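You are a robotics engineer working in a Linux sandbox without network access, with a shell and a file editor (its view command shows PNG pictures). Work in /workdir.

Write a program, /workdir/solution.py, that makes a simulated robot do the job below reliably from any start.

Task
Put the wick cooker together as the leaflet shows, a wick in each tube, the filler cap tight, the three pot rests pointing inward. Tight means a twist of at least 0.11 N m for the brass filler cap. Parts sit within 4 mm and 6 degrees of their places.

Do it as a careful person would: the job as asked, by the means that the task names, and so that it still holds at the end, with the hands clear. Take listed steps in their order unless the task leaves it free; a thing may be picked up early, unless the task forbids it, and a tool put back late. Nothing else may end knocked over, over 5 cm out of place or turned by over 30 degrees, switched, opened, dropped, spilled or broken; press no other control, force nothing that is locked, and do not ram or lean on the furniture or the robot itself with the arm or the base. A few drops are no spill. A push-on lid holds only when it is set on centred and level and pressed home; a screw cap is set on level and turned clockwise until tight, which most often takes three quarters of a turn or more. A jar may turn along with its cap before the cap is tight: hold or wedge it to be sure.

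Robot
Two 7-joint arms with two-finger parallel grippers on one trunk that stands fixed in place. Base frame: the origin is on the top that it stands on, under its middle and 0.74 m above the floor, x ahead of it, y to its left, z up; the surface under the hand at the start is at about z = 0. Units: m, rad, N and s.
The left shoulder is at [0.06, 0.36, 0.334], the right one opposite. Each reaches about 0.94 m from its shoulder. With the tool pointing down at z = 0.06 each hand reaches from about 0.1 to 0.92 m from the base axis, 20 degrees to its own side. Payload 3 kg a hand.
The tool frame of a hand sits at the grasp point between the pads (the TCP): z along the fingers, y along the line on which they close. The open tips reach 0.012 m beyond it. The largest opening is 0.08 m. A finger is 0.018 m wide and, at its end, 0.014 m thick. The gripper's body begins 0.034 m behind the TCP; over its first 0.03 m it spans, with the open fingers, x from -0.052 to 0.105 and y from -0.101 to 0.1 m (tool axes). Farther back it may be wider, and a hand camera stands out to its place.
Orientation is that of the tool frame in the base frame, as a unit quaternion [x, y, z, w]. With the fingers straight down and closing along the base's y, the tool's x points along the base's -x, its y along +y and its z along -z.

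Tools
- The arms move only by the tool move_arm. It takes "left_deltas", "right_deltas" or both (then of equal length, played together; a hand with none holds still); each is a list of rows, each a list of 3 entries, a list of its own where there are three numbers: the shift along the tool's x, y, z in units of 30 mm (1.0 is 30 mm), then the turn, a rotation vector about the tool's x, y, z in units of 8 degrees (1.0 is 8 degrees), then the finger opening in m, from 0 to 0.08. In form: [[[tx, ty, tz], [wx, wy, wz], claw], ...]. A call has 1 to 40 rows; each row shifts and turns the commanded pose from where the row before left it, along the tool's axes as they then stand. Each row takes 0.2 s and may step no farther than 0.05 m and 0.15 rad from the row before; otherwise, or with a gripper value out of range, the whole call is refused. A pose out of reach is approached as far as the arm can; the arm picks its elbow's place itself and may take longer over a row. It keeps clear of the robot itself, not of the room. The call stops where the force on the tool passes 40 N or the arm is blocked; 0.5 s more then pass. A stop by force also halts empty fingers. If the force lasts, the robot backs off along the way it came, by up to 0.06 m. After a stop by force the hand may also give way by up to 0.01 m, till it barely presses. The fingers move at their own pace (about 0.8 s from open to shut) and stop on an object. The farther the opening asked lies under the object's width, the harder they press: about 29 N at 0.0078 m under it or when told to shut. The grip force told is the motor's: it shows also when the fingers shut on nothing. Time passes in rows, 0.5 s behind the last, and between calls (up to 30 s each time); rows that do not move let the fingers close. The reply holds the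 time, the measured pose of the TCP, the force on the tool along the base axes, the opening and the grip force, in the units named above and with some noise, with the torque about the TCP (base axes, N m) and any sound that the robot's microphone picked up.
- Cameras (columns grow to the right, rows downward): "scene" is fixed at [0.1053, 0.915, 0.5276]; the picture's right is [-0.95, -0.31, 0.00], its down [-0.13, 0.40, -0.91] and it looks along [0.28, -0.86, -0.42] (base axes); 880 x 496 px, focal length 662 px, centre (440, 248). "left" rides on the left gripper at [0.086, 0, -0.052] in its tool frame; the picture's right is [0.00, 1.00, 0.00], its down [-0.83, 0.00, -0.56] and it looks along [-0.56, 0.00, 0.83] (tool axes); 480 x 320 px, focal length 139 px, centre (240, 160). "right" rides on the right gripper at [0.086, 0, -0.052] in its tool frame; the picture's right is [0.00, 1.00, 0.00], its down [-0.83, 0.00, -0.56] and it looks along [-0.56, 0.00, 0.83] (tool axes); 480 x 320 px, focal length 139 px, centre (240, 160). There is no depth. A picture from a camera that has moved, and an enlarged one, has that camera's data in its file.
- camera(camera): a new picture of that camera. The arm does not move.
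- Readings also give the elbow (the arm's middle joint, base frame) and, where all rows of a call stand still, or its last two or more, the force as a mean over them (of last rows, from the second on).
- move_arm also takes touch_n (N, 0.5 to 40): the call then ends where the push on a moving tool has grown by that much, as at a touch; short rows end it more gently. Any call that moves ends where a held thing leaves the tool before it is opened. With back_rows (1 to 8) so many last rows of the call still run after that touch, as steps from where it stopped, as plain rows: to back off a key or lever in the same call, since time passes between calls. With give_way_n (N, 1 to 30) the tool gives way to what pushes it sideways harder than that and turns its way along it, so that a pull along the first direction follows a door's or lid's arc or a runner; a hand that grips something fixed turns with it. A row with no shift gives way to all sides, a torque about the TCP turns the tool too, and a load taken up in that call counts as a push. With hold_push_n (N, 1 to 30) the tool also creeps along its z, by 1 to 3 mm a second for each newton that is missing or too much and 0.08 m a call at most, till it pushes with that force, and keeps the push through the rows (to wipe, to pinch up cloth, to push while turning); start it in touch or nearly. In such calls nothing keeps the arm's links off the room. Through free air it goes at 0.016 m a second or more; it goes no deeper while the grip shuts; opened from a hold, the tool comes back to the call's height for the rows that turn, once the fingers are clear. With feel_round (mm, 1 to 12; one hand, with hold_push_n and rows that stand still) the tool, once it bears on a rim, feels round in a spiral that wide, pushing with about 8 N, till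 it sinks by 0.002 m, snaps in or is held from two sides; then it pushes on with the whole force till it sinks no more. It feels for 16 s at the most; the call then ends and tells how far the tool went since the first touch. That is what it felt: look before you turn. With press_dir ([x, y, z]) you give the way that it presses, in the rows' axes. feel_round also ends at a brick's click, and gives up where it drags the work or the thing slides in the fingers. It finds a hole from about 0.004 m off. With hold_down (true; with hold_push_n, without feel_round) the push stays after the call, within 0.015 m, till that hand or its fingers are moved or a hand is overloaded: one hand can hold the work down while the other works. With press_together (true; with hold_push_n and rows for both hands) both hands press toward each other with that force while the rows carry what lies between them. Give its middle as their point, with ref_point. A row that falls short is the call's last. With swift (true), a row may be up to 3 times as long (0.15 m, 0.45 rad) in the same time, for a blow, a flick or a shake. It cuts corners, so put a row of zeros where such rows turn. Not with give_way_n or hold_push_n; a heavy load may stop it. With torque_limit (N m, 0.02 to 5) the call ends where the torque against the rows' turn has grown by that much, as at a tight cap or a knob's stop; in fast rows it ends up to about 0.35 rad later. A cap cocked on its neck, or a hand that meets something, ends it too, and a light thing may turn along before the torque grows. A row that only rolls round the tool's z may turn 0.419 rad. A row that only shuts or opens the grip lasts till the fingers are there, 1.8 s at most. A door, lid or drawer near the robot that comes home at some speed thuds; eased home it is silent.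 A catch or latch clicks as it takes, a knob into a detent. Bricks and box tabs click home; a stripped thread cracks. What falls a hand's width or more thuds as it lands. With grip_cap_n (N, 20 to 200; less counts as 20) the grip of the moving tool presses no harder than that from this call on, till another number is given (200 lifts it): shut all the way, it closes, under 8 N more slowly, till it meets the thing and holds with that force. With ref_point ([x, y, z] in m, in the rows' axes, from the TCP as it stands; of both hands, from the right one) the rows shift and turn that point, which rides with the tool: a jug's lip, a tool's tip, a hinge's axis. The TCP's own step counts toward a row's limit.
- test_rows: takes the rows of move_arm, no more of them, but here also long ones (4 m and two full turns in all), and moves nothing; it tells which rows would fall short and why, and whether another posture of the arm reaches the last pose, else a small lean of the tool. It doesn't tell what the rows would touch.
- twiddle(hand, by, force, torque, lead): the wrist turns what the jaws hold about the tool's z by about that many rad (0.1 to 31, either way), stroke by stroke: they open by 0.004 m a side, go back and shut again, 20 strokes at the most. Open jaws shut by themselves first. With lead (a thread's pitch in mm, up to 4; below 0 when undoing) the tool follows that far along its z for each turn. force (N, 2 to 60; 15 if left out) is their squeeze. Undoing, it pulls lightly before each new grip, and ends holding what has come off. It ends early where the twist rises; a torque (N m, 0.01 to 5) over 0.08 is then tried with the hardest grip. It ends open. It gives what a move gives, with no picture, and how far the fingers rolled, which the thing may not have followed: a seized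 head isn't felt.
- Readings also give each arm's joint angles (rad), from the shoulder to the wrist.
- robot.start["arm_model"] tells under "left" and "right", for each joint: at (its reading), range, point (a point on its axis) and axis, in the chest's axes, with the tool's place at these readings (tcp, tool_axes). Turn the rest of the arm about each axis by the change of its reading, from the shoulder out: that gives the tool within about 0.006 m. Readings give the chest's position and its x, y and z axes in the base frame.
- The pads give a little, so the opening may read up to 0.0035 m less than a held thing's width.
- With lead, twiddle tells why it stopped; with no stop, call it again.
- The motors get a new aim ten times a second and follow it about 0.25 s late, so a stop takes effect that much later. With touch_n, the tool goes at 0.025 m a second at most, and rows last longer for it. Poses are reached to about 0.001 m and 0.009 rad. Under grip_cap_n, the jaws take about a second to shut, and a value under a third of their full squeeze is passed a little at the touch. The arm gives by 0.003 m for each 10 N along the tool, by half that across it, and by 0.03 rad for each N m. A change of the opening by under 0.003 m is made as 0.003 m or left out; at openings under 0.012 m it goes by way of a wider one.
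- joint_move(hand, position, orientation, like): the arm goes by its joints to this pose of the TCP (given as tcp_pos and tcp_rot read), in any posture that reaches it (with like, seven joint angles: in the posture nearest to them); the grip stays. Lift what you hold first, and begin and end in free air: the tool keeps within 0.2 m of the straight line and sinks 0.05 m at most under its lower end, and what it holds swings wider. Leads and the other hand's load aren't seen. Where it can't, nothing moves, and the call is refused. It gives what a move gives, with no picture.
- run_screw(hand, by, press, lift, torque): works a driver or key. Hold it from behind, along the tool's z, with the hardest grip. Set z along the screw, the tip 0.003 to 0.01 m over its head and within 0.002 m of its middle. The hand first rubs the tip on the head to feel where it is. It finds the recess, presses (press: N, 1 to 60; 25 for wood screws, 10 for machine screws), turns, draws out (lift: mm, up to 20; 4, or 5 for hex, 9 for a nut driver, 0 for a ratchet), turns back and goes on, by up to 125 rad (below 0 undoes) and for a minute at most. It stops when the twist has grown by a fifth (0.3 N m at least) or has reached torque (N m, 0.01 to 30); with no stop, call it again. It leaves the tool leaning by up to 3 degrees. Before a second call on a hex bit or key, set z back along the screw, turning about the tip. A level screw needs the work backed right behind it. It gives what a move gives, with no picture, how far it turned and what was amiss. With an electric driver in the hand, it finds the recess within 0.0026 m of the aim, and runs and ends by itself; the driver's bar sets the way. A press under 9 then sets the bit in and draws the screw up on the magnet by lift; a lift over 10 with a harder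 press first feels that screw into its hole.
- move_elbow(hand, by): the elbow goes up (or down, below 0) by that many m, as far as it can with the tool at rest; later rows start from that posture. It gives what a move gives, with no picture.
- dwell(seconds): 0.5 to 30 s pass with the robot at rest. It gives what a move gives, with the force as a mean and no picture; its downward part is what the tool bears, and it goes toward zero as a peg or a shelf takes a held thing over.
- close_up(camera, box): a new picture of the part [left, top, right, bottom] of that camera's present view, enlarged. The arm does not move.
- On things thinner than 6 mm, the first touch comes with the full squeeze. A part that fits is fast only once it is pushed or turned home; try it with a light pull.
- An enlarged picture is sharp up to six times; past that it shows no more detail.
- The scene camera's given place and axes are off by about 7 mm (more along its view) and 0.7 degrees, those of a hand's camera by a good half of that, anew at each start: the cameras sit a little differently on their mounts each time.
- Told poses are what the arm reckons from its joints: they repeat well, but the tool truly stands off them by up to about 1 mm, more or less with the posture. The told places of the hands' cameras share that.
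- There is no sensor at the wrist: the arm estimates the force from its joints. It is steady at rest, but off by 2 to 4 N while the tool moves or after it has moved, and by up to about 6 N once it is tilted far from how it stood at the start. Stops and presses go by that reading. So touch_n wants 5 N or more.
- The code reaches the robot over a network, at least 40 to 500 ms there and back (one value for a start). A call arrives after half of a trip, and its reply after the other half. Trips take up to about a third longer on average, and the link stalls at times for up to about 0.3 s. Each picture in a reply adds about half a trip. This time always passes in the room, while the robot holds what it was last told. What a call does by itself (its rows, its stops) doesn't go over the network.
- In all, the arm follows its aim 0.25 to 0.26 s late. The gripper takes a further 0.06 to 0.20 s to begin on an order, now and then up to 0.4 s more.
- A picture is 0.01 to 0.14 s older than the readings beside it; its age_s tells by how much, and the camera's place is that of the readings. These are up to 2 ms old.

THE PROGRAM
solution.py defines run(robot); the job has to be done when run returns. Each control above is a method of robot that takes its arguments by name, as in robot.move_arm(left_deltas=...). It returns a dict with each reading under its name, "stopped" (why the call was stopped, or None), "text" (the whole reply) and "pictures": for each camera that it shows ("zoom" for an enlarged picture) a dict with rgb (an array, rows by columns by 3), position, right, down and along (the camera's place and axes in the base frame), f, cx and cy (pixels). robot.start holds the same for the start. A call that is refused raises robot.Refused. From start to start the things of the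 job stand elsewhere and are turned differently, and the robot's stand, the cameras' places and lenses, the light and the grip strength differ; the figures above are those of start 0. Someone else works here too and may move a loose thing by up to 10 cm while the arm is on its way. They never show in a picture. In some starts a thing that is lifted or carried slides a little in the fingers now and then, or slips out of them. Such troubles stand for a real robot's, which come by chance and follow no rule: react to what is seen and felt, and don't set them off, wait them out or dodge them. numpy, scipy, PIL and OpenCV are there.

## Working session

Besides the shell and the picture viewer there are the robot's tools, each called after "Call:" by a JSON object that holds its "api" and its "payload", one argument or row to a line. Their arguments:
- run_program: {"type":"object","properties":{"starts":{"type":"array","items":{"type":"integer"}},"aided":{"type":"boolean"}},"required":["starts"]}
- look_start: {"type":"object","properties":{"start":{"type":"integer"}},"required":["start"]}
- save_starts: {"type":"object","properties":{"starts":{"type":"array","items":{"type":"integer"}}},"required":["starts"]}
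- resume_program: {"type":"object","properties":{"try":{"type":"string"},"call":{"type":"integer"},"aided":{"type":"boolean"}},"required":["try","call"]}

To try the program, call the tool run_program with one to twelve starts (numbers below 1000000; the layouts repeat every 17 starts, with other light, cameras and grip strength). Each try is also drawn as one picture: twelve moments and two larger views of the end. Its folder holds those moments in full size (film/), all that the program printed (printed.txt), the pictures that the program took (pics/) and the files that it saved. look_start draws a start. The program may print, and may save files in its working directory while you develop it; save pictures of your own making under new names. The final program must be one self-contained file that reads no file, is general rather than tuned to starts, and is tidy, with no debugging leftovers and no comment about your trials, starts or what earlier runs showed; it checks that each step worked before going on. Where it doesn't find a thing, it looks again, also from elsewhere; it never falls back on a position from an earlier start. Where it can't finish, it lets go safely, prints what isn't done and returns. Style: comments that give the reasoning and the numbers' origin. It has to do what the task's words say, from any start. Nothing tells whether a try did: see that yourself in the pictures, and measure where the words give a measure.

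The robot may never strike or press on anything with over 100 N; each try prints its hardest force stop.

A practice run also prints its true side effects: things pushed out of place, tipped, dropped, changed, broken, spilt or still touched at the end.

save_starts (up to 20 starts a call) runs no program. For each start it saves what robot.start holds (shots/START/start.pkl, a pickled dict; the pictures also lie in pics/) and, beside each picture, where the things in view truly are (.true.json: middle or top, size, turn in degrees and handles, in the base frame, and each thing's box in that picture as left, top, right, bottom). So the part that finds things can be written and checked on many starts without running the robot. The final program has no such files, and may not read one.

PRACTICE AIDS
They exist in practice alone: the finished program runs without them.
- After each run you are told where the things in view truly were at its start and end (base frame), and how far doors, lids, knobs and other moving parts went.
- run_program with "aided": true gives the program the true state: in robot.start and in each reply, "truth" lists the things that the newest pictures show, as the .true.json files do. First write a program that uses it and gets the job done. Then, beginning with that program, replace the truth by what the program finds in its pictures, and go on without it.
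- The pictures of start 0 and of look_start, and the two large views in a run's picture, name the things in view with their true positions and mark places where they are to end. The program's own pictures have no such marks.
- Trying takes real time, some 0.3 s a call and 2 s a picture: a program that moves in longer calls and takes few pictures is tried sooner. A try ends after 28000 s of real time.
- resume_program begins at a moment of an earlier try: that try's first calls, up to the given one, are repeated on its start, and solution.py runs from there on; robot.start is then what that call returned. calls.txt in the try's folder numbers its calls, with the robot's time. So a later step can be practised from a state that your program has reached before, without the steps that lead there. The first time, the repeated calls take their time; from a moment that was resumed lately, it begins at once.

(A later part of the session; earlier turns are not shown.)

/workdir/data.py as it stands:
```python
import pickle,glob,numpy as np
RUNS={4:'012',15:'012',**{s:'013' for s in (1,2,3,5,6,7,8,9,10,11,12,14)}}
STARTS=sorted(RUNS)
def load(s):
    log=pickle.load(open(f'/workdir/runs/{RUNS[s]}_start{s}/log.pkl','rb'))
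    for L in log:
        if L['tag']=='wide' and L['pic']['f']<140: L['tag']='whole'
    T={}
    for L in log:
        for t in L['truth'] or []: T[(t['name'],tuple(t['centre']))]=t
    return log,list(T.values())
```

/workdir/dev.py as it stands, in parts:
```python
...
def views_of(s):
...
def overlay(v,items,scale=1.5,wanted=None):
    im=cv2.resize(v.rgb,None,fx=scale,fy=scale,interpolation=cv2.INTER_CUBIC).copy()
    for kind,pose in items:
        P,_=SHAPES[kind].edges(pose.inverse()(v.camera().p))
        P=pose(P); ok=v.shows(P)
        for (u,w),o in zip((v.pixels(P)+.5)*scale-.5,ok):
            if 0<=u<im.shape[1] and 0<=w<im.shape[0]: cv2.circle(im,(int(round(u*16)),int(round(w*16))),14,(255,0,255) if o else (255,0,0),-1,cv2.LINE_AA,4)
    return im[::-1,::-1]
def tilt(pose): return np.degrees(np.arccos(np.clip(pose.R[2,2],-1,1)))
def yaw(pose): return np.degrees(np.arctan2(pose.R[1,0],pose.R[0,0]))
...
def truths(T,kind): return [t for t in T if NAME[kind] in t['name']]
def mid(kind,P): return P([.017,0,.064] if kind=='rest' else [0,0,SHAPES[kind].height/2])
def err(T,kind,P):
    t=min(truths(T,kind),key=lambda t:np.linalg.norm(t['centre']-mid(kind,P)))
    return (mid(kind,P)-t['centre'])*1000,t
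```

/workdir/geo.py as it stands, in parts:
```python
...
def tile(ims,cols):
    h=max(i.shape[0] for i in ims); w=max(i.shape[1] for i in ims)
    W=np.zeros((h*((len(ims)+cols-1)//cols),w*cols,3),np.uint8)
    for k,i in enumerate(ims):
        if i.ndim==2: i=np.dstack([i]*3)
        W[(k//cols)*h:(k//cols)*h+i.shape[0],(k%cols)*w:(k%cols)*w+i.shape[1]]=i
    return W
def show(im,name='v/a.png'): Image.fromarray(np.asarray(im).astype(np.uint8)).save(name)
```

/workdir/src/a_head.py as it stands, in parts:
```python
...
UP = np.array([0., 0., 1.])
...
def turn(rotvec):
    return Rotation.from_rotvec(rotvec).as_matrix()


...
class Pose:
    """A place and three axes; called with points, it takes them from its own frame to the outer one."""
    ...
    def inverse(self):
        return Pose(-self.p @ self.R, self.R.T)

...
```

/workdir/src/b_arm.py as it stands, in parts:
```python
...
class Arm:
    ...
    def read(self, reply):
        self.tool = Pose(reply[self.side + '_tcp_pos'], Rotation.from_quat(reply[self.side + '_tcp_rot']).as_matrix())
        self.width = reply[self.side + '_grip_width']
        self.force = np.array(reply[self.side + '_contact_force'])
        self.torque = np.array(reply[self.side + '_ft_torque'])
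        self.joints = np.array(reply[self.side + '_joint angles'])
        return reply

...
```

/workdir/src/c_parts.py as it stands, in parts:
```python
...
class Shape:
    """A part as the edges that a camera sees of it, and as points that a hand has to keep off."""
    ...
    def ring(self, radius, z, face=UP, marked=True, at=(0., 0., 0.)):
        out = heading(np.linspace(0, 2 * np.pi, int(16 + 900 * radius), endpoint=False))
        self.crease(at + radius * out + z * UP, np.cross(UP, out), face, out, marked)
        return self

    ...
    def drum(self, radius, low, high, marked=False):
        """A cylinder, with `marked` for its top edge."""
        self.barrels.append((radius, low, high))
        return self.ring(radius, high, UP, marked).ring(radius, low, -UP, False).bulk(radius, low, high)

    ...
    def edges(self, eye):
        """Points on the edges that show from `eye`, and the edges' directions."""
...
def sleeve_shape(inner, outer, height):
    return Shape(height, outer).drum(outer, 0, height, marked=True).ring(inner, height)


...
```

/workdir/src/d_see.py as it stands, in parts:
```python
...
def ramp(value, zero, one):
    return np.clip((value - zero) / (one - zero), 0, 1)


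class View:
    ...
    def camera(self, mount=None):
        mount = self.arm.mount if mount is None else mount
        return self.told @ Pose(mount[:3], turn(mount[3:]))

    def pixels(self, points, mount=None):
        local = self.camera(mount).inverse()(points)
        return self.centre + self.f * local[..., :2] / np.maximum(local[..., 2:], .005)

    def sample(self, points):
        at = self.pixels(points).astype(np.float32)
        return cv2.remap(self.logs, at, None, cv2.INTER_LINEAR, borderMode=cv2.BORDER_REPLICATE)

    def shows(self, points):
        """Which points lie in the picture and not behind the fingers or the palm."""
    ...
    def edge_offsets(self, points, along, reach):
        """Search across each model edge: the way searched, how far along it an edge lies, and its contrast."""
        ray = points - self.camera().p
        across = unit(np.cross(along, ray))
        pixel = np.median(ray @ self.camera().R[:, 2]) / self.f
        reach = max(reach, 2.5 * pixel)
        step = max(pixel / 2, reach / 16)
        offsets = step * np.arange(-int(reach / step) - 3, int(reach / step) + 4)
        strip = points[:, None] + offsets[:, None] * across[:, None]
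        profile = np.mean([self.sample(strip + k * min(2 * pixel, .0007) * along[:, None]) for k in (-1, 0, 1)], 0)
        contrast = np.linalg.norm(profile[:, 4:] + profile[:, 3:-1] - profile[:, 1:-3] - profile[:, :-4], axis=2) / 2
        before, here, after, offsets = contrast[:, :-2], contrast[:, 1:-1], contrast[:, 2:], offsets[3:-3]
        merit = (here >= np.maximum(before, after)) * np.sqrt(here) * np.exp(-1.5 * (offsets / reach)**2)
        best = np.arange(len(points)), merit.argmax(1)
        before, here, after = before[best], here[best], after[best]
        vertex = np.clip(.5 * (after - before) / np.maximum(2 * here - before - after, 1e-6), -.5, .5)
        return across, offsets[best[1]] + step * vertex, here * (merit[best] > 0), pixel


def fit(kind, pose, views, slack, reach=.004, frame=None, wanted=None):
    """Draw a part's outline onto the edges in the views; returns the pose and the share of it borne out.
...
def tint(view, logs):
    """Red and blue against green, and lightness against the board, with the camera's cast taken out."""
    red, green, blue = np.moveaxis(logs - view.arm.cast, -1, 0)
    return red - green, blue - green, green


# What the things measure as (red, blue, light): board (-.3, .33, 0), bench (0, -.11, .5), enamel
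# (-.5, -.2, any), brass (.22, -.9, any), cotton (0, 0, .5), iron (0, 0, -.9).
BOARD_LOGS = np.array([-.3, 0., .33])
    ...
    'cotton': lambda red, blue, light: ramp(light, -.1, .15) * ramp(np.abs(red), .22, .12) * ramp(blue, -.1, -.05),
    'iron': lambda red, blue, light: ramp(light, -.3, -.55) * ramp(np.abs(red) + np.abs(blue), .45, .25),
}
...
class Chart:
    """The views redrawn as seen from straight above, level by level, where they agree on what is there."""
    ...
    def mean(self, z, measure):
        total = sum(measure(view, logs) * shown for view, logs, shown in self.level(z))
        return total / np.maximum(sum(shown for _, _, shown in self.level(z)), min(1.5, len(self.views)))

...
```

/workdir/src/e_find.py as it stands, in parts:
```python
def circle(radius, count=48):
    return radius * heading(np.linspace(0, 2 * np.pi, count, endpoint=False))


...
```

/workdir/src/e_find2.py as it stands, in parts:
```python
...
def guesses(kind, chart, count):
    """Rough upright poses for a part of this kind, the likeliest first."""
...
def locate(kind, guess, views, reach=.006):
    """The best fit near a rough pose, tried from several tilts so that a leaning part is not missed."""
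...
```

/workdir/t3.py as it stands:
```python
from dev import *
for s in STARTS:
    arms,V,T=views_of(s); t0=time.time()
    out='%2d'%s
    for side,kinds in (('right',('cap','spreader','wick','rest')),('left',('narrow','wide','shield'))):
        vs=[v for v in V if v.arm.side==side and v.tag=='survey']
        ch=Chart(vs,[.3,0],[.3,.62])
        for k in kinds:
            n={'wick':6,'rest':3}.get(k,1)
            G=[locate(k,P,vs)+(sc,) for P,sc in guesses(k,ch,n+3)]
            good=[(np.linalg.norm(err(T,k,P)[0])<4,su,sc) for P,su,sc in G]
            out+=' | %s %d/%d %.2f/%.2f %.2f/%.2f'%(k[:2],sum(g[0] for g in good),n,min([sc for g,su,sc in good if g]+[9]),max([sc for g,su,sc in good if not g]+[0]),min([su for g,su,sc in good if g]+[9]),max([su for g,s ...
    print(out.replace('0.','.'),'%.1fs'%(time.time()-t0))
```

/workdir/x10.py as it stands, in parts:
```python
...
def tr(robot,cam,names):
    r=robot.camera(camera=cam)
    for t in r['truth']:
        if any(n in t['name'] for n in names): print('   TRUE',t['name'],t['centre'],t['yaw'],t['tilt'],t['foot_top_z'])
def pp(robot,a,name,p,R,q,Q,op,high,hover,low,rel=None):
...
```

```bash
cd /workdir; cat > t2.py <<'E'
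from dev import *
ims=[]
for s in (3,):
    arms,V,T=views_of(s)
    vs=[v for v in V if v.arm.side=='right' and v.tag=='survey']
    close=[v for v in V if v.tag=='rest']
    G=[Pose(np.array(t['centre'])*[1,1,0]+[.017,0,.008],turn(UP*np.pi)) for t in truths(T,'rest')]
    R=[locate('rest',g,close+vs) for g in G]
    for P,su in R: print(P.p,tilt(P),yaw(P),su)
    for v in close+vs[:2]: ims.append(overlay(v,[('rest',P) for P,_ in R],1.5))
show(tile(ims,2))
E
python t2.py
```

```text
[ 0.4569 -0.1468  0.0083] 1.0873810452863937 -179.98168192000193 0.7815527
[ 0.457  -0.1974  0.0084] 1.1659643029887379 -179.61927351951016 0.76830447
[ 0.4577 -0.2462  0.0088] 1.3991666857729286 -179.52339139852003 0.81695014
```

View /workdir/v/a.png

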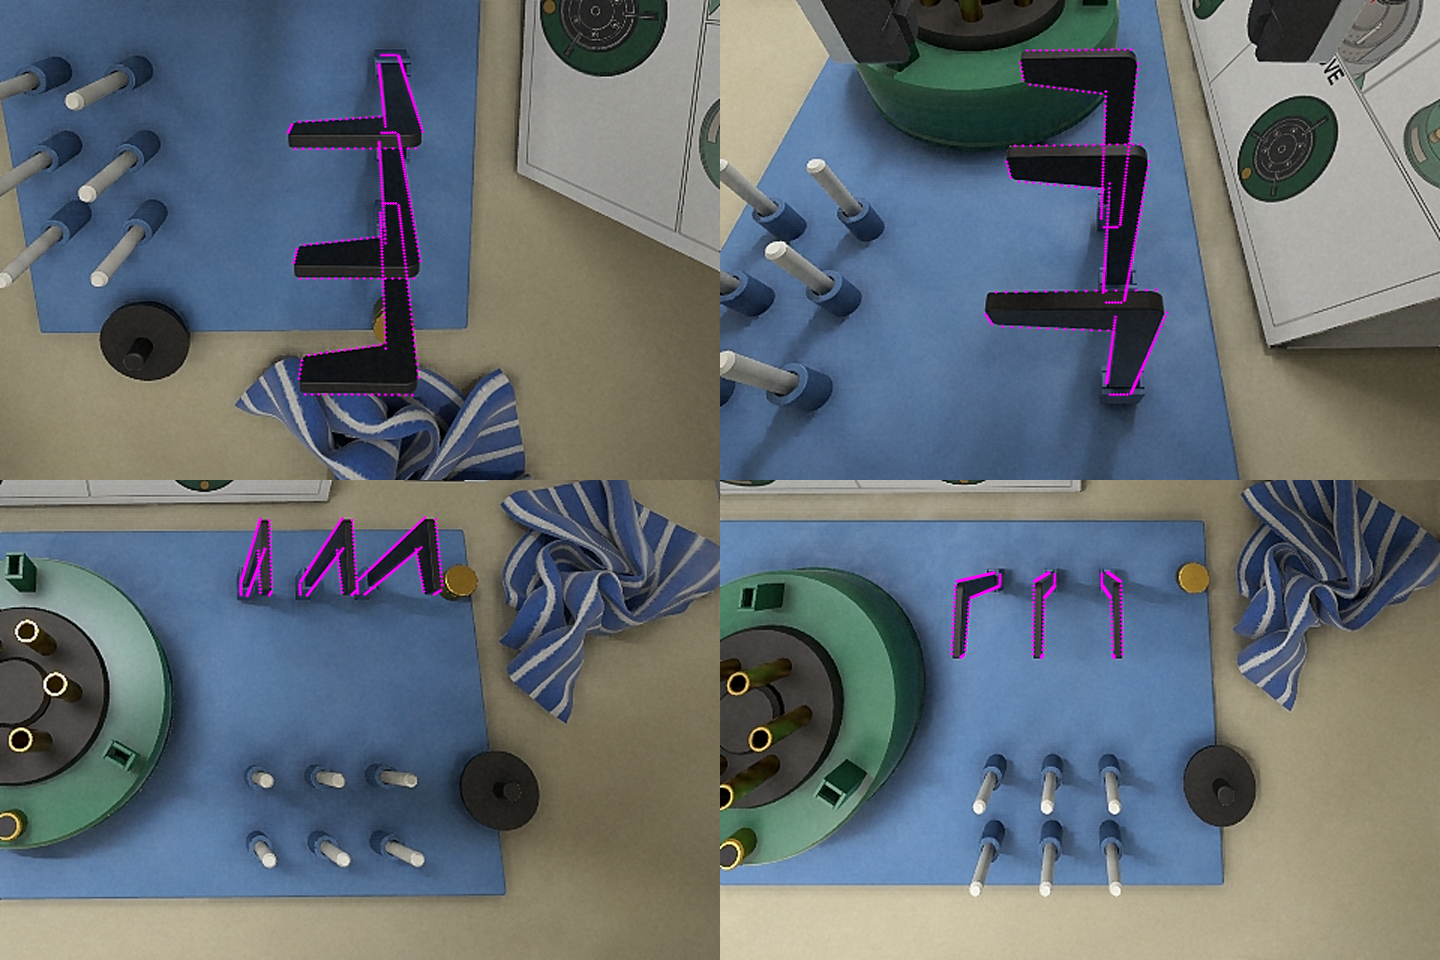

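```bash
cd /workdir; cat > t2.py <<'E'
from dev import *
for s in STARTS[:14:2]:
    arms,V,T=views_of(s)
    vs=[v for v in V if v.arm.side=='right' and v.tag=='survey']
    G=[Pose(np.array(t['centre'])*[1,1,0]+[.017,0,.008],turn(UP*np.pi)) for t in truths(T,'rest')]
    R=[locate('rest',g,vs)[0] for g in G]
    for name,pts in (('leg',np.array([[0,0,z] for z in (.05,.07,.09)])),('top',np.array([[x,0,.126] for x in (0,.015,.03)]))):
        A=np.array([np.stack(tint(v,v.sample(P(pts)[None])),-1)[0] for v in vs for P in R]).reshape(-1,3)
        print(s,name,np.percentile(A,[10,50,90],0).T.round(2).tolist())
E
python t2.py
```

```text
1 leg [[-0.27, -0.2, -0.07], [0.11, 0.25, 0.29], [-1.01, -0.78, -0.45]]
1 top [[-0.03, -0.02, -0.0], [0.01, 0.05, 0.07], [-0.68, -0.4, -0.16]]
3 leg [[-0.3, -0.22, -0.14], [0.18, 0.27, 0.31], [-1.26, -0.94, -0.59]]
3 top [[-0.02, -0.01, 0.01], [0.01, 0.04, 0.06], [-0.94, -0.53, -0.34]]
5 leg [[-0.29, -0.24, -0.14], [0.19, 0.28, 0.33], [-1.17, -0.85, -0.65]]
5 top [[-0.08, -0.04, -0.01], [0.01, 0.08, 0.13], [-0.83, -0.5, -0.29]]
7 leg [[-0.29, -0.19, -0.13], [0.16, 0.25, 0.31], [-1.21, -0.9, -0.6]]
7 top [[-0.04, -0.03, -0.01], [0.01, 0.05, 0.06], [-0.85, -0.43, -0.29]]
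9 leg [[-0.29, -0.22, -0.13], [0.16, 0.26, 0.33], [-1.14, -0.85, -0.62]]
9 top [[-0.05, -0.03, -0.02], [0.03, 0.07, 0.1], [-0.73, -0.39, -0.21]]
11 leg [[-0.28, -0.22, -0.12], [0.15, 0.25, 0.31], [-1.11, -0.89, -0.56]]
11 top [[-0.09, -0.03, -0.02], [0.03, 0.07, 0.11], [-0.73, -0.44, -0.17]]
14 leg [[-0.24, -0.19, -0.05], [0.08, 0.22, 0.28], [-1.3, -0.93, -0.56]]
14 top [[-0.03, -0.02, -0.0], [0.02, 0.04, 0.06], [-0.75, -0.46, -0.3]]
```

```bash
cd /workdir; python - <<'E'
s=open('src/d_see.py').read()
s=s.replace("""    'iron': lambda red, blue, light: ramp(light, -.3, -.55) * ramp(np.abs(red) + np.abs(blue), .45, .25),""","""    'iron': lambda red, blue, light: ramp(light + .7 * (np.abs(red) + np.abs(blue)), .05, -.2) * ramp(blue, -.15, -.05),""")
s=s.replace("iron (0, 0, -.9).","iron (0, 0, -.5), or (-.2, .25, -.9) where it mirrors the board.")
open('src/d_see.py','w').write(s)
s=open('t3.py').read()
s=s.replace("good=[(np.linalg.norm(err(T,k,P)[0])<4,su,sc)","good=[(np.linalg.norm(err(T,k,P)[0])<4 and (k!='rest' or abs(yaw(P))>170),su,sc)")
open('t3.py','w').write(s)
E
python t3.py
```

```text
 1 | ca 1/1 .80/.27 .72/.53 | sp 1/1 1.00/.43 .92/.42 | wi 6/6 .89/.42 .77/.53 | re 3/3 .83/.50 .62/.43 | na 1/1 .75/.27 .69/.44 | wi 1/1 .42/.36 .84/.40 | sh 1/1 .77/.30 .68/.38 7.9s
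 2 | ca 1/1 .88/.38 .75/.54 | sp 1/1 .99/.43 .78/.47 | wi 6/6 .86/.45 .71/.32 | re 3/3 .88/.50 .55/.44 | na 1/1 .77/.29 .74/.50 | wi 1/1 .66/.34 .73/.43 | sh 1/1 .77/.34 .74/.34 7.7s
 3 | ca 1/1 1.00/.28 .91/.63 | sp 1/1 .98/.45 .96/.60 | wi 6/6 .76/.28 .80/.52 | re 3/3 .87/.55 .83/.42 | na 1/1 .60/.28 .64/.52 | wi 1/1 .72/.35 .72/.36 | sh 1/1 .82/.33 .77/.32 7.8s
 4 | ca 1/1 1.00/.45 .92/.61 | sp 1/1 .99/.42 .80/.55 | wi 6/6 .85/.40 .74/.32 | re 3/3 .87/.54 .59/.35 | na 1/1 .50/.31 .79/.53 | wi 1/1 .64/.34 .77/.36 | sh 1/1 .80/.33 .89/.35 6.9s
 5 | ca 1/1 .99/.39 .66/.60 | sp 1/1 .99/.40 .72/.50 | wi 6/6 .85/.35 .70/.31 | re 3/3 .85/.59 .52/.45 | na 1/1 .76/.28 .80/.59 | wi 1/1 .82/.34 .84/.47 | sh 1/1 .71/.30 .87/.36 7.4s
 6 | ca 1/1 1.00/.35 .94/.57 | sp 0/1 9.00/1.00 9.00/.55 | wi 6/6 .89/.39 .77/.29 | re 3/3 .77/.49 .74/.38 | na 1/1 .71/.27 .81/.57 | wi 1/1 .30/.34 .90/.43 | sh 1/1 .80/.32 .89/.45 7.5s
 7 | ca 1/1 .58/.23 .86/.56 | sp 1/1 .95/.43 .97/.37 | wi 6/6 .85/.39 .78/.44 | re 3/3 .88/.51 .83/.49 | na 1/1 .79/.30 .87/.53 | wi 1/1 .61/.36 .75/.40 | sh 1/1 .84/.31 .90/.41 8.0s
 8 | ca 1/1 .67/.25 .83/.60 | sp 1/1 .99/.43 .92/.57 | wi 6/6 .68/.46 .78/.44 | re 3/3 .89/.55 .81/.41 | na 1/1 .72/.29 .85/.60 | wi 1/1 .72/.33 .82/.45 | sh 1/1 .72/.32 .93/.39 8.0s
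 9 | ca 1/1 .92/.26 .75/.62 | sp 1/1 .99/.32 .78/.45 | wi 6/6 .87/.45 .69/.30 | re 3/3 .80/.51 .58/.51 | na 1/1 .78/.28 .88/.52 | wi 1/1 .76/.34 .76/.50 | sh 1/1 .78/.33 .90/.36 7.6s
10 | ca 1/1 .99/.55 .63/.47 | sp 1/1 .88/.43 .84/.47 | wi 6/6 .82/.31 .75/.38 | re 3/3 .87/.50 .57/.44 | na 1/1 .75/.27 .76/.56 | wi 1/1 .46/.32 .75/.53 | sh 1/1 .85/.30 .84/.47 6.9s
11 | ca 1/1 1.00/.21 .82/.45 | sp 1/1 .98/.37 .76/.43 | wi 6/6 .86/.40 .70/.56 | re 3/3 .80/.59 .54/.28 | na 1/1 .73/.29 .61/.52 | wi 1/1 .81/.36 .74/.42 | sh 1/1 .81/.35 .72/.36 7.8s
12 | ca 1/1 1.00/.23 .90/.56 | sp 0/1 9.00/1.00 9.00/.53 | wi 6/6 .86/.41 .78/.51 | re 3/3 .84/.58 .65/.47 | na 1/1 .53/.29 .72/.52 | wi 1/1 .77/.37 .80/.43 | sh 1/1 .84/.32 .84/.38 7.7s
14 | ca 1/1 1.00/.34 .91/.58 | sp 1/1 .99/.33 .91/.48 | wi 6/6 .77/.32 .73/.44 | re 3/3 .88/.53 .68/.49 | na 1/1 .66/.27 .74/.58 | wi 1/1 .73/.33 .79/.44 | sh 1/1 .72/.34 .76/.36 7.2s
15 | ca 1/1 1.00/.38 .86/.58 | sp 1/1 1.00/.42 .88/.45 | wi 6/6 .86/.40 .76/.38 | re 3/3 .80/.51 .69/.33 | na 0/1 9.00/.57 9.00/.69 | wi 0/1 9.00/.74 9.00/.64 | sh 1/1 .79/.33 .69/.37 7.9s
```

```bash
cd /workdir; cat > t4.py <<'E'
from dev import *
import sys
for k in sys.argv[1:]:
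  for s in STARTS:
    arms,V,T=views_of(s); t0=time.time()
    side='left' if k in ('narrow','wide','shield') else 'right'
    vs=[v for v in V if v.arm.side==side and v.tag=='survey']
    close=[v for v in V if v.tag==k]
    ch=Chart(vs,[.3,0],[.3,.62])
    P0,sc=next(guesses(k,ch,1))
    P,su=locate(k,P0,vs)
    Q,sq=locate(k,P0,close+vs)
    R,sr=fit(k,Q,close,[.003,.003,.003,.1,.1,.05*(k=='rest')],.002) if close else (Q,0)
    t=err(T,k,P)[1]
    print(k,'%2d'%s,'true tilt %2d'%t['tilt'],*['| %s %4.1f %.2f'%(np.array2string(err(T,k,X)[0],precision=1,floatmode='fixed',sign=' '),tilt(X),u) for X,u in ((P,su),(Q,sq),(R,sr))])
E
python t4.py spreader cap narrow wide
```

```text
spreader  1 true tilt  0 | [-0.1 -1.7 -0.7]  3.0 0.92 | [-0.3 -1.4 -0.4]  1.0 0.88 | [-0.3 -1.3 -0.4]  1.0 0.88
spreader  2 true tilt  0 | [ 0.5 -0.9 -0.1]  3.7 0.78 | [ 0.9 -0.5  0.8]  1.7 0.76 | [ 0.9 -0.4  0.9]  1.6 0.76
spreader  3 true tilt  0 | [ 0.0 -0.2  0.1]  1.3 0.96 | [ 0.5 -0.0  0.1]  1.3 0.91 | [ 0.8  0.0 -0.1]  1.0 0.89
spreader  4 true tilt  0 | [-0.3 -0.7 -1.2]  2.0 0.80 | [ 0.1 -0.6 -0.1]  1.9 0.77 | [ 0.4 -1.0 -0.2]  1.6 0.74
spreader  5 true tilt  0 | [-1.9  0.9 -0.4]  3.6 0.72 | [-1.3  0.5  0.0]  3.7 0.69 | [-1.1  0.6  0.4]  3.3 0.72
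spreader  6 true tilt  0 | [-1.2 -3.8  2.3] 17.0 0.55 | [-1.7 -3.6 -0.8] 10.3 0.53 | [-1.5 -2.9  0.1]  7.0 0.56
spreader  7 true tilt 16 | [-1.2 -0.8  0.1] 16.6 0.97 | [-0.7 -0.8  0.7] 17.0 0.89 | [-0.5 -0.9  0.6] 17.0 0.85
spreader  8 true tilt  0 | [-0.2 -0.7 -0.1]  1.4 0.92 | [-0.1 -0.7 -0.2]  1.3 0.83 | [ 0.6 -0.5  0.5]  1.1 0.87
spreader  9 true tilt  0 | [-1.9 -0.0 -1.0]  3.1 0.78 | [-1.1 -0.1 -0.1]  2.3 0.75 | [-0.8 -0.4  0.1]  1.8 0.81
spreader 10 true tilt 14 | [-1.4 -0.4  1.2] 16.3 0.84 | [-1.2 -0.3  0.3] 15.0 0.79 | [-1.2 -0.3 -0.0] 14.7 0.75
spreader 11 true tilt  0 | [-2.1 -2.8 -1.7]  2.5 0.76 | [-0.9 -2.7 -2.0]  3.5 0.66 | [-0.5 -2.1 -0.5]  1.7 0.81
spreader 12 true tilt  0 | [-4.6 -2.9 -0.9] 14.4 0.48 | [-2.2 -0.2  0.0]  0.3 0.67 | [-1.5  0.3 -0.6]  1.1 0.86
spreader 14 true tilt  0 | [ 0.1 -0.2 -0.7]  4.1 0.91 | [ 0.0 -0.3 -0.3]  0.9 0.83 | [ 0.4  0.2  0.7]  1.4 0.87
spreader 15 true tilt  0 | [-0.7  0.6 -1.1]  2.5 0.88 | [-0.4  1.1 -0.3]  3.2 0.83 | [ 0.1  1.0  0.1]  2.3 0.85
cap  1 true tilt 33 | [-1.1 -0.7  1.0] 29.4 0.72 | [-0.6 -0.9  0.3] 30.5 0.82 | [-0.5 -0.6  0.3] 32.1 0.79
cap  2 true tilt  0 | [ 1.1  1.4 -2.4]  5.1 0.75 | [ 0.9  0.3 -0.9]  2.2 0.61 | [ 1.2 -0.3  0.5]  2.2 0.76
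cap  3 true tilt  0 | [-0.1 -0.2 -0.2]  2.1 0.91 | [ 0.8  0.2  0.1]  2.8 0.83 | [ 1.0  0.3  0.6]  1.2 0.89
cap  4 true tilt  0 | [-0.3 -0.6 -0.6]  4.7 0.92 | [ 0.6 -0.6 -0.7]  3.6 0.79 | [ 0.8 -0.6 -0.5]  2.0 0.77
cap  5 true tilt 23 | [-2.5 -1.4  0.2] 22.1 0.66 | [-1.4 -1.3  1.1] 23.1 0.67 | [-0.7 -0.7 -0.2] 23.3 0.70
cap  6 true tilt  0 | [-0.6 -2.2 -0.3]  3.9 0.94 | [-0.2 -1.2  0.4]  8.4 0.75 | [ 0.3 -1.2  0.7]  5.6 0.67
cap  7 true tilt  0 | [-1.2 -0.2 -0.6]  2.7 0.86 | [-0.8 -0.1 -0.8]  2.4 0.76 | [-0.4 -0.7  0.3]  1.7 0.70
cap  8 true tilt  0 | [ 0.2 -0.4 -0.7]  2.7 0.83 | [ 0.3 -1.2  0.2]  4.8 0.71 | [ 0.4 -0.8  0.7]  6.5 0.63
cap  9 true tilt  0 | [-0.5 -1.6 -1.8]  5.2 0.75 | [-0.1 -1.3 -0.8]  7.4 0.68 | [-0.1 -0.4 -0.5]  4.9 0.74
cap 10 true tilt 26 | [ 0.3 -1.4  2.6] 10.0 0.63 | [-0.6 -0.3 -0.7] 25.7 0.61 | [-0.8 -0.5 -0.5] 26.0 0.82
cap 11 true tilt  0 | [-2.1 -0.7  0.9]  9.2 0.82 | [-1.1 -1.7  0.2]  3.2 0.70 | [-0.5 -1.4  0.2]  1.4 0.80
cap 12 true tilt  0 | [-1.1  0.0 -0.5]  5.9 0.90 | [-0.5  0.9  0.0]  2.7 0.85 | [-0.4  1.0  0.1]  0.5 0.82
cap 14 true tilt  0 | [ 0.1 -0.7 -0.4]  7.3 0.91 | [ 0.8  0.4  0.2]  2.3 0.79 | [ 1.1  0.2  0.3]  1.0 0.92
cap 15 true tilt 24 | [-0.3  1.2 -0.2] 22.6 0.86 | [ 0.0  1.0 -0.7] 22.4 0.87 | [ 0.2  0.9 -0.5] 22.5 0.92
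narrow  1 true tilt  0 | [-1.7 -1.2 -0.4]  0.8 0.69 | [-1.5 -0.9 -1.2]  0.9 0.73 | [-1.0 -1.0 -0.9]  0.5 0.82
narrow  2 true tilt  0 | [-0.3 -1.9 -2.0]  0.6 0.74 | [ 0.9 -0.7 -1.5]  0.3 0.68 | [ 0.9 -0.6 -1.5]  0.6 0.89
narrow  3 true tilt 10 | [-0.6  0.5 -0.7]  9.8 0.64 | [ 0.5  0.4 -0.4]  9.4 0.71 | [ 0.8  0.4 -0.7]  9.7 0.88
narrow  4 true tilt 16 | [-0.6 -1.3 -1.4] 16.6 0.79 | [ 0.3 -1.0 -0.7] 16.4 0.77 | [ 0.6 -1.0 -0.4] 16.5 0.90
narrow  5 true tilt  0 | [-0.5  1.5 -1.1]  0.1 0.80 | [-0.5  1.6 -0.9]  0.3 0.80 | [-0.4  1.6 -0.5]  0.3 0.79
narrow  6 true tilt  0 | [-0.6  1.2  0.2]  0.2 0.81 | [-0.5  0.9 -0.5]  0.3 0.85 | [-0.7  0.7 -0.6]  0.5 0.92
narrow  7 true tilt  0 | [-1.4 -0.2 -0.7]  0.4 0.87 | [-1.2 -0.9 -0.8]  0.2 0.88 | [-1.2 -0.9 -1.0]  0.2 0.87
narrow  8 true tilt  0 | [ 0.6 -0.2 -0.7]  0.3 0.85 | [ 0.8 -0.4 -0.3]  0.5 0.85 | [ 0.8 -0.4 -0.3]  0.6 0.89
narrow  9 true tilt  0 | [-1.0  0.5 -0.8]  0.1 0.88 | [-0.9  0.1 -1.0]  0.4 0.88 | [-0.9  0.1 -1.1]  0.4 0.89
narrow 10 true tilt  0 | [-2.1  0.1  0.4]  0.4 0.76 | [-1.3  0.7 -0.9]  0.3 0.76 | [-1.3  0.9 -1.1]  0.3 0.87
narrow 11 true tilt  0 | [ 0.7  1.3 -0.1]  0.7 0.61 | [-0.7  2.1 -2.2]  0.8 0.53 | [-1.2  1.4 -2.4]  1.6 0.50
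narrow 12 true tilt 12 | [-0.4  0.5 -1.2] 12.7 0.72 | [-0.0  0.7 -1.4] 12.6 0.74 | [ 0.3  0.9 -1.2] 12.8 0.89
narrow 14 true tilt  0 | [-0.1  2.0  2.7]  0.4 0.74 | [ 0.2  1.8  1.3]  0.6 0.61 | [ 0.3  1.5  1.5]  0.6 0.50
narrow 15 true tilt 12 | [ 2.7  2.9  0.9] 12.4 0.69 | [ 1.0  2.1  1.0] 11.9 0.63 | [ 0.8  1.8  0.4] 11.9 0.80
wide  1 true tilt  0 | [-2.0 -0.8 -0.1]  0.6 0.84 | [-1.5 -0.4 -0.8]  0.3 0.85 | [-1.4 -0.4 -0.9]  0.3 0.86
wide  2 true tilt  5 | [ 2.0 -2.1 -1.3]  6.3 0.73 | [ 1.9 -2.3 -0.9]  6.3 0.62 | [ 1.3 -1.5 -2.2]  6.1 0.52
wide  3 true tilt  0 | [ 1.2 -1.2  0.2]  0.4 0.72 | [ 0.9 -0.6 -0.4]  0.2 0.78 | [ 0.9 -0.5 -0.5]  0.2 0.87
wide  4 true tilt  6 | [-0.3 -1.7 -0.0]  6.0 0.77 | [ 0.5 -1.2  0.0]  6.1 0.80 | [ 0.5 -1.1 -0.0]  6.2 0.87
wide  5 true tilt  0 | [ 0.2  1.4 -0.8]  0.1 0.84 | [ 0.2  1.7 -0.7]  0.2 0.86 | [ 0.1  1.9 -0.7]  0.3 0.85
wide  6 true tilt  0 | [ 353.3  162.9    8.8]  0.1 0.42 | [ 353.3  162.9    8.8]  0.1 0.42 | [ 353.3  162.9    8.8]  0.1 0.00
wide  7 true tilt  7 | [-0.5  0.1  0.3]  7.3 0.75 | [-0.5 -0.2 -0.6]  7.4 0.83 | [-0.5 -0.3 -0.5]  7.2 0.91
wide  8 true tilt  0 | [ 0.3 -0.5  0.6]  0.3 0.82 | [ 0.8 -0.5 -0.2]  0.3 0.83 | [ 1.0 -0.4 -0.4]  0.5 0.88
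wide  9 true tilt  0 | [-1.0  1.2 -0.5]  0.2 0.76 | [-0.8  0.9 -0.7]  0.2 0.77 | [-0.7  0.7 -0.7]  0.5 0.81
wide 10 true tilt  0 | [-1.1 -0.1  2.5]  0.1 0.75 | [-1.4  0.2  0.4]  0.3 0.80 | [-1.4  0.3  0.2]  0.4 0.80
wide 11 true tilt  0 | [-2.3  1.1 -2.0]  0.1 0.74 | [-2.3  0.8 -3.2]  0.3 0.63 | [-1.7  0.1 -2.2]  1.0 0.53
wide 12 true tilt  0 | [-0.4  0.4 -1.3]  0.4 0.80 | [-0.3  1.2 -1.2]  0.2 0.79 | [-0.3  1.4 -1.1]  0.3 0.85
wide 14 true tilt  0 | [-0.5  0.3 -0.5]  0.3 0.79 | [-0.3 -0.0 -1.5]  0.6 0.73 | [ 0.6 -0.8 -0.4]  0.3 0.91
wide 15 true tilt  0 | [ 1.7  3.4  2.8]  1.0 0.64 | [ 0.4  1.5 -0.1]  0.1 0.62 | [ 0.3  1.3 -0.3]  0.7 0.83
```

```bash
cd /workdir; cat > t2.py <<'E'
from dev import *
ims=[]
for k,s in (('spreader',6),('spreader',5),('cap',6),('cap',8)):
    arms,V,T=views_of(s)
    close=[v for v in V if v.tag==k]
    t=truths(T,k)[0]
    P,su=fit(k,Pose([*t['centre'][:2],.008]),close,[.002,.002,.001,0,0,0],.002); print(k,s,err(T,k,P)[0],su)
    for v in close:
        c=v.pixels(mid(k,P)); im=overlay(v,[(k,P)],3)[::-1,::-1]
        u,w=np.clip((c*3).astype(int),[300,240],[1140,720]); ims.append(im[w-240:w+240,u-300:u+300][::-1,::-1])
show(cv2.resize(tile(ims,4),None,fx=.75,fy=.75,interpolation=cv2.INTER_AREA))
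E
python t2.py
```

```text
spreader 6 [ 0.327  -1.0518  0.2987] 0.7602242
spreader 5 [-0.448   0.1361 -0.1214] 0.7384705
cap 6 [ 0.5024 -0.9445  0.8707] 0.8815059
cap 8 [0.8509 0.108  0.4584] 0.70648414
```

View /workdir/v/a.png

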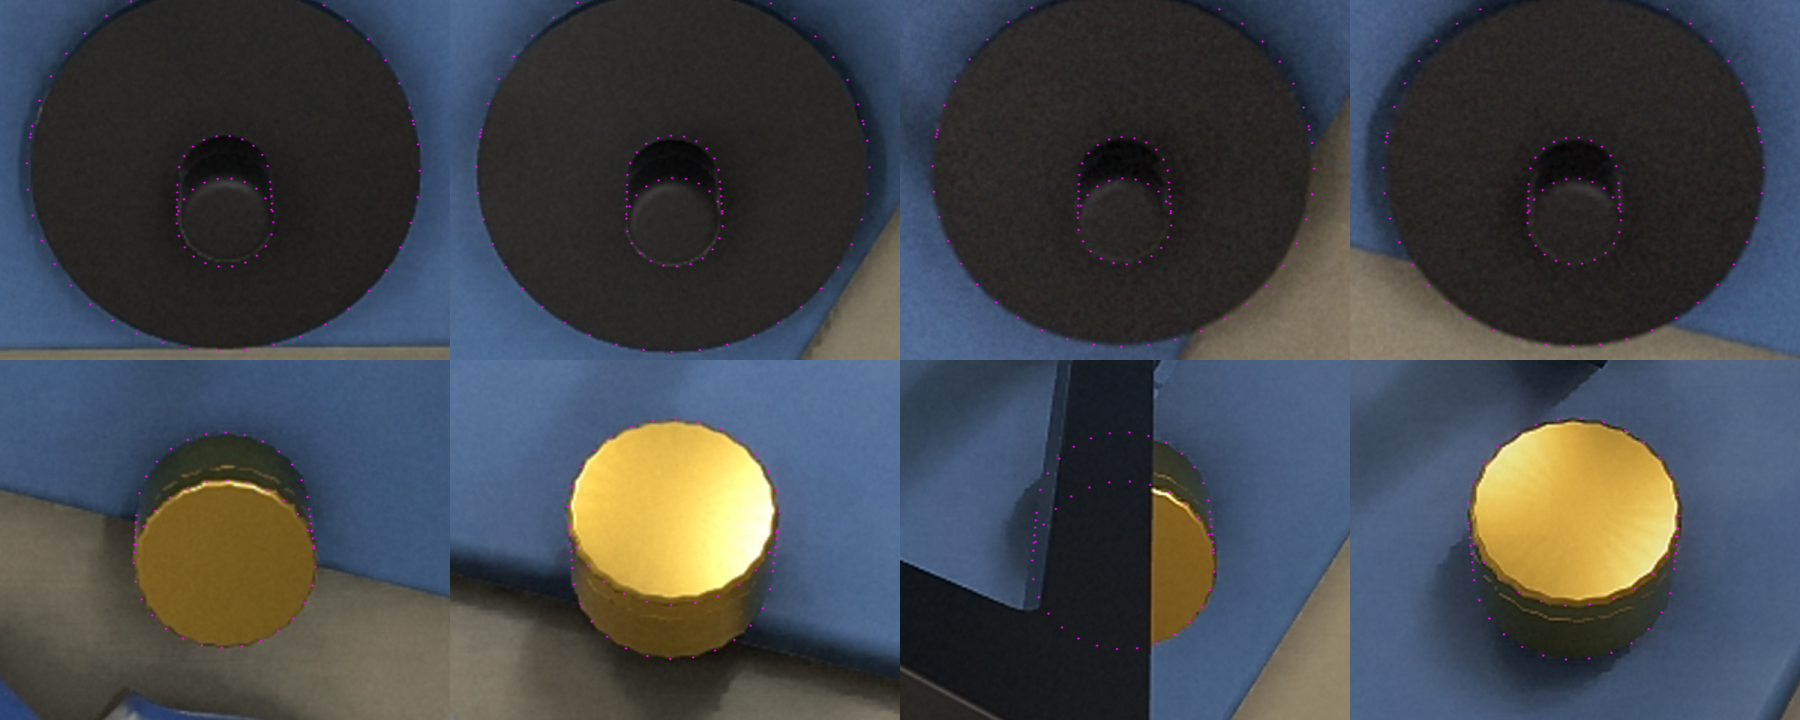

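```bash
cd /workdir; python - <<'E'
s=open('src/d_see.py').read()
old=s[s.index("        profile = np.mean([self.sample(strip"):s.index("        contrast = np.linalg.norm(profile")]
new="""        profile = sum(np.exp(self.sample(strip + k * min(2 * pixel, .0007) * along[:, None])) for k in (-1, 0, 1))
        profile /= profile.mean(1, keepdims=True)  # logarithms would pull a blurred edge to its dark side
"""
s=s.replace(old,new)
open('src/d_see.py','w').write(s)
E
cat > t5.py <<'E'
from dev import *
def makers(k,q):
    q=np.array(q)/1000
    if k=='spreader': return Shape(q[4],.03).drum(q[0],q[1],q[2]).drum(q[3],q[5],q[4],marked=True)
    if k=='cap': return Shape(.016,.0134).drum(q[0],q[3],q[1]).ring(q[2],.016)
    if k=='wick': return Shape(.066,.0046).drum(q[0],.03,q[1]).ring(q[2],q[3])
    return sleeve_shape(q[0],q[1],q[2])
Q={'spreader':[30,8,11.5,7,26,13],'cap':[13.4,15,12.6,0],'wick':[4.6,64.4,3,66],'narrow':[26.4,29,85],'wide':[46.8,49.4,85],'shield':[63.6,66.3,92]}
D={s:views_of(s) for s in STARTS if s!=12}
for k in sys.argv[1:]:
    cases=[]
    for s,(arms,V,T) in D.items():
        close=[v for v in V if v.tag==k]
        for t in truths(T,k)[:2]:
            if t['tilt']==0 and close:
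                z=.008 if t['foot_top_z'][0]>.004 else 0
                best=max([fit(k,Pose(np.r_[t['centre'][:2],z]+d),close,[.002,.002,.0005,0,0,0],.001) for d in circle(.001,4)],key=lambda r:r[1])
                cases.append((close,best[0],z))
    def score(q):
        SHAPES[k]=makers(k,q); tot=[]
        for close,P,z in cases:
            P=fit(k,Pose([*P.p[:2],z]),close,[.001,.001,.0003,0,0,0],.0007)[0]
            for v in close:
                pts,al=SHAPES[k].edges(P.inverse()(v.camera().p)); ok=v.shows(P(pts))
                if ok.sum()>5:
                    _,off,c,px=v.edge_offsets(P(pts[ok]),al[ok],.0007); tot.append(np.mean(ramp(c,.03,.1)*np.exp(-(off/.0003)**2)))
        return np.mean(tot)
    q=np.array(Q[k],float); b=score(q); print(k,len(cases),q,'%.3f'%b)
    for st in (.6,.3,.15):
        for rep in range(2):
            for i in range(len(q)):
                for d in (st,-st):
                    r=q.copy(); r[i]+=d; c=score(r)
                    if c>b: q,b=r,c; break
    print(k,q,'%.3f'%b,flush=True)
E
(python t5.py spreader cap wick > v/o1.txt &  python t5.py narrow wide shield > v/o2.txt; wait); cat v/o1.txt v/o2.txt
```

```text
spreader 11 [30.   8.  11.5  7.  26.  13. ] 0.524
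spreader [30.    9.65 11.5   7.   26.   14.05] 0.646
cap 9 [13.4 15.  12.6  0. ] 0.504
cap [13.4  15.75 13.2   0.9 ] 0.629
wick 26 [ 4.6 64.4  3.  66. ] 0.492
wick [ 4.45 64.7   3.   67.05] 0.671
narrow 10 [26.4 29.  85. ] 0.596
narrow [26.4  28.85 84.4 ] 0.682
wide 10 [46.8 49.4 85. ] 0.532
wide [47.25 49.55 84.4 ] 0.618
shield 13 [63.6 66.3 92. ] 0.465
shield [64.05 66.3  91.85] 0.535
```

```bash
cd /workdir
ls runs/015_start12 runs/013_start1 | head -30; ls runs/013_start1/pics | head -8; cat runs/013_start1/pics/$(ls runs/013_start1/pics | grep json | sed -n 6p); grep -n -i -B3 -A12 "twiddle" x10.py | head -80; grep -rh -i "twiddle" runs/*/calls.txt | head; grep -rh -i -m2 "twist" runs/*/printed.txt | cut -c1-600 | head -5
```

```text
runs/013_start1:
calls.txt
film
film.png
log.pkl
pics
printed.txt
solution.py

runs/015_start12:
calls.txt
film
film.png
pics
printed.txt
solution.py
000_left.json
000_left.png
000_right.json
000_right.png
000_scene.json
000_scene.png
004_left.json
004_left.png
{"position": [0.2917, -0.1229, 0.4209], "right": [0.0013, 1.0, 0.0009], "down": [0.9797, -0.0014, 0.2005], "along": [0.2005, 0.0007, -0.9797], "f": 139.2, "cx": 240.0, "cy": 160.0, "age_s": 0.07}28 56.3 s twiddle
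30 115.9 s twiddle
28 56.3 s twiddle
30 115.9 s twiddle
twiddle 115.9 [0.2773, 0.0697, 0.0852] [-0.068, 0.998, 0.003, 0.006] F [-0.2, -0.4, 1.2] T [-0.23, -0.25, 0.08] w 0.0403 0.0 the twist at the wrist rose to the torque asked for {'fingers rolled': 8.046, 'strokes': 7}
stopped: the twist at the wrist rose to the torque asked for
```

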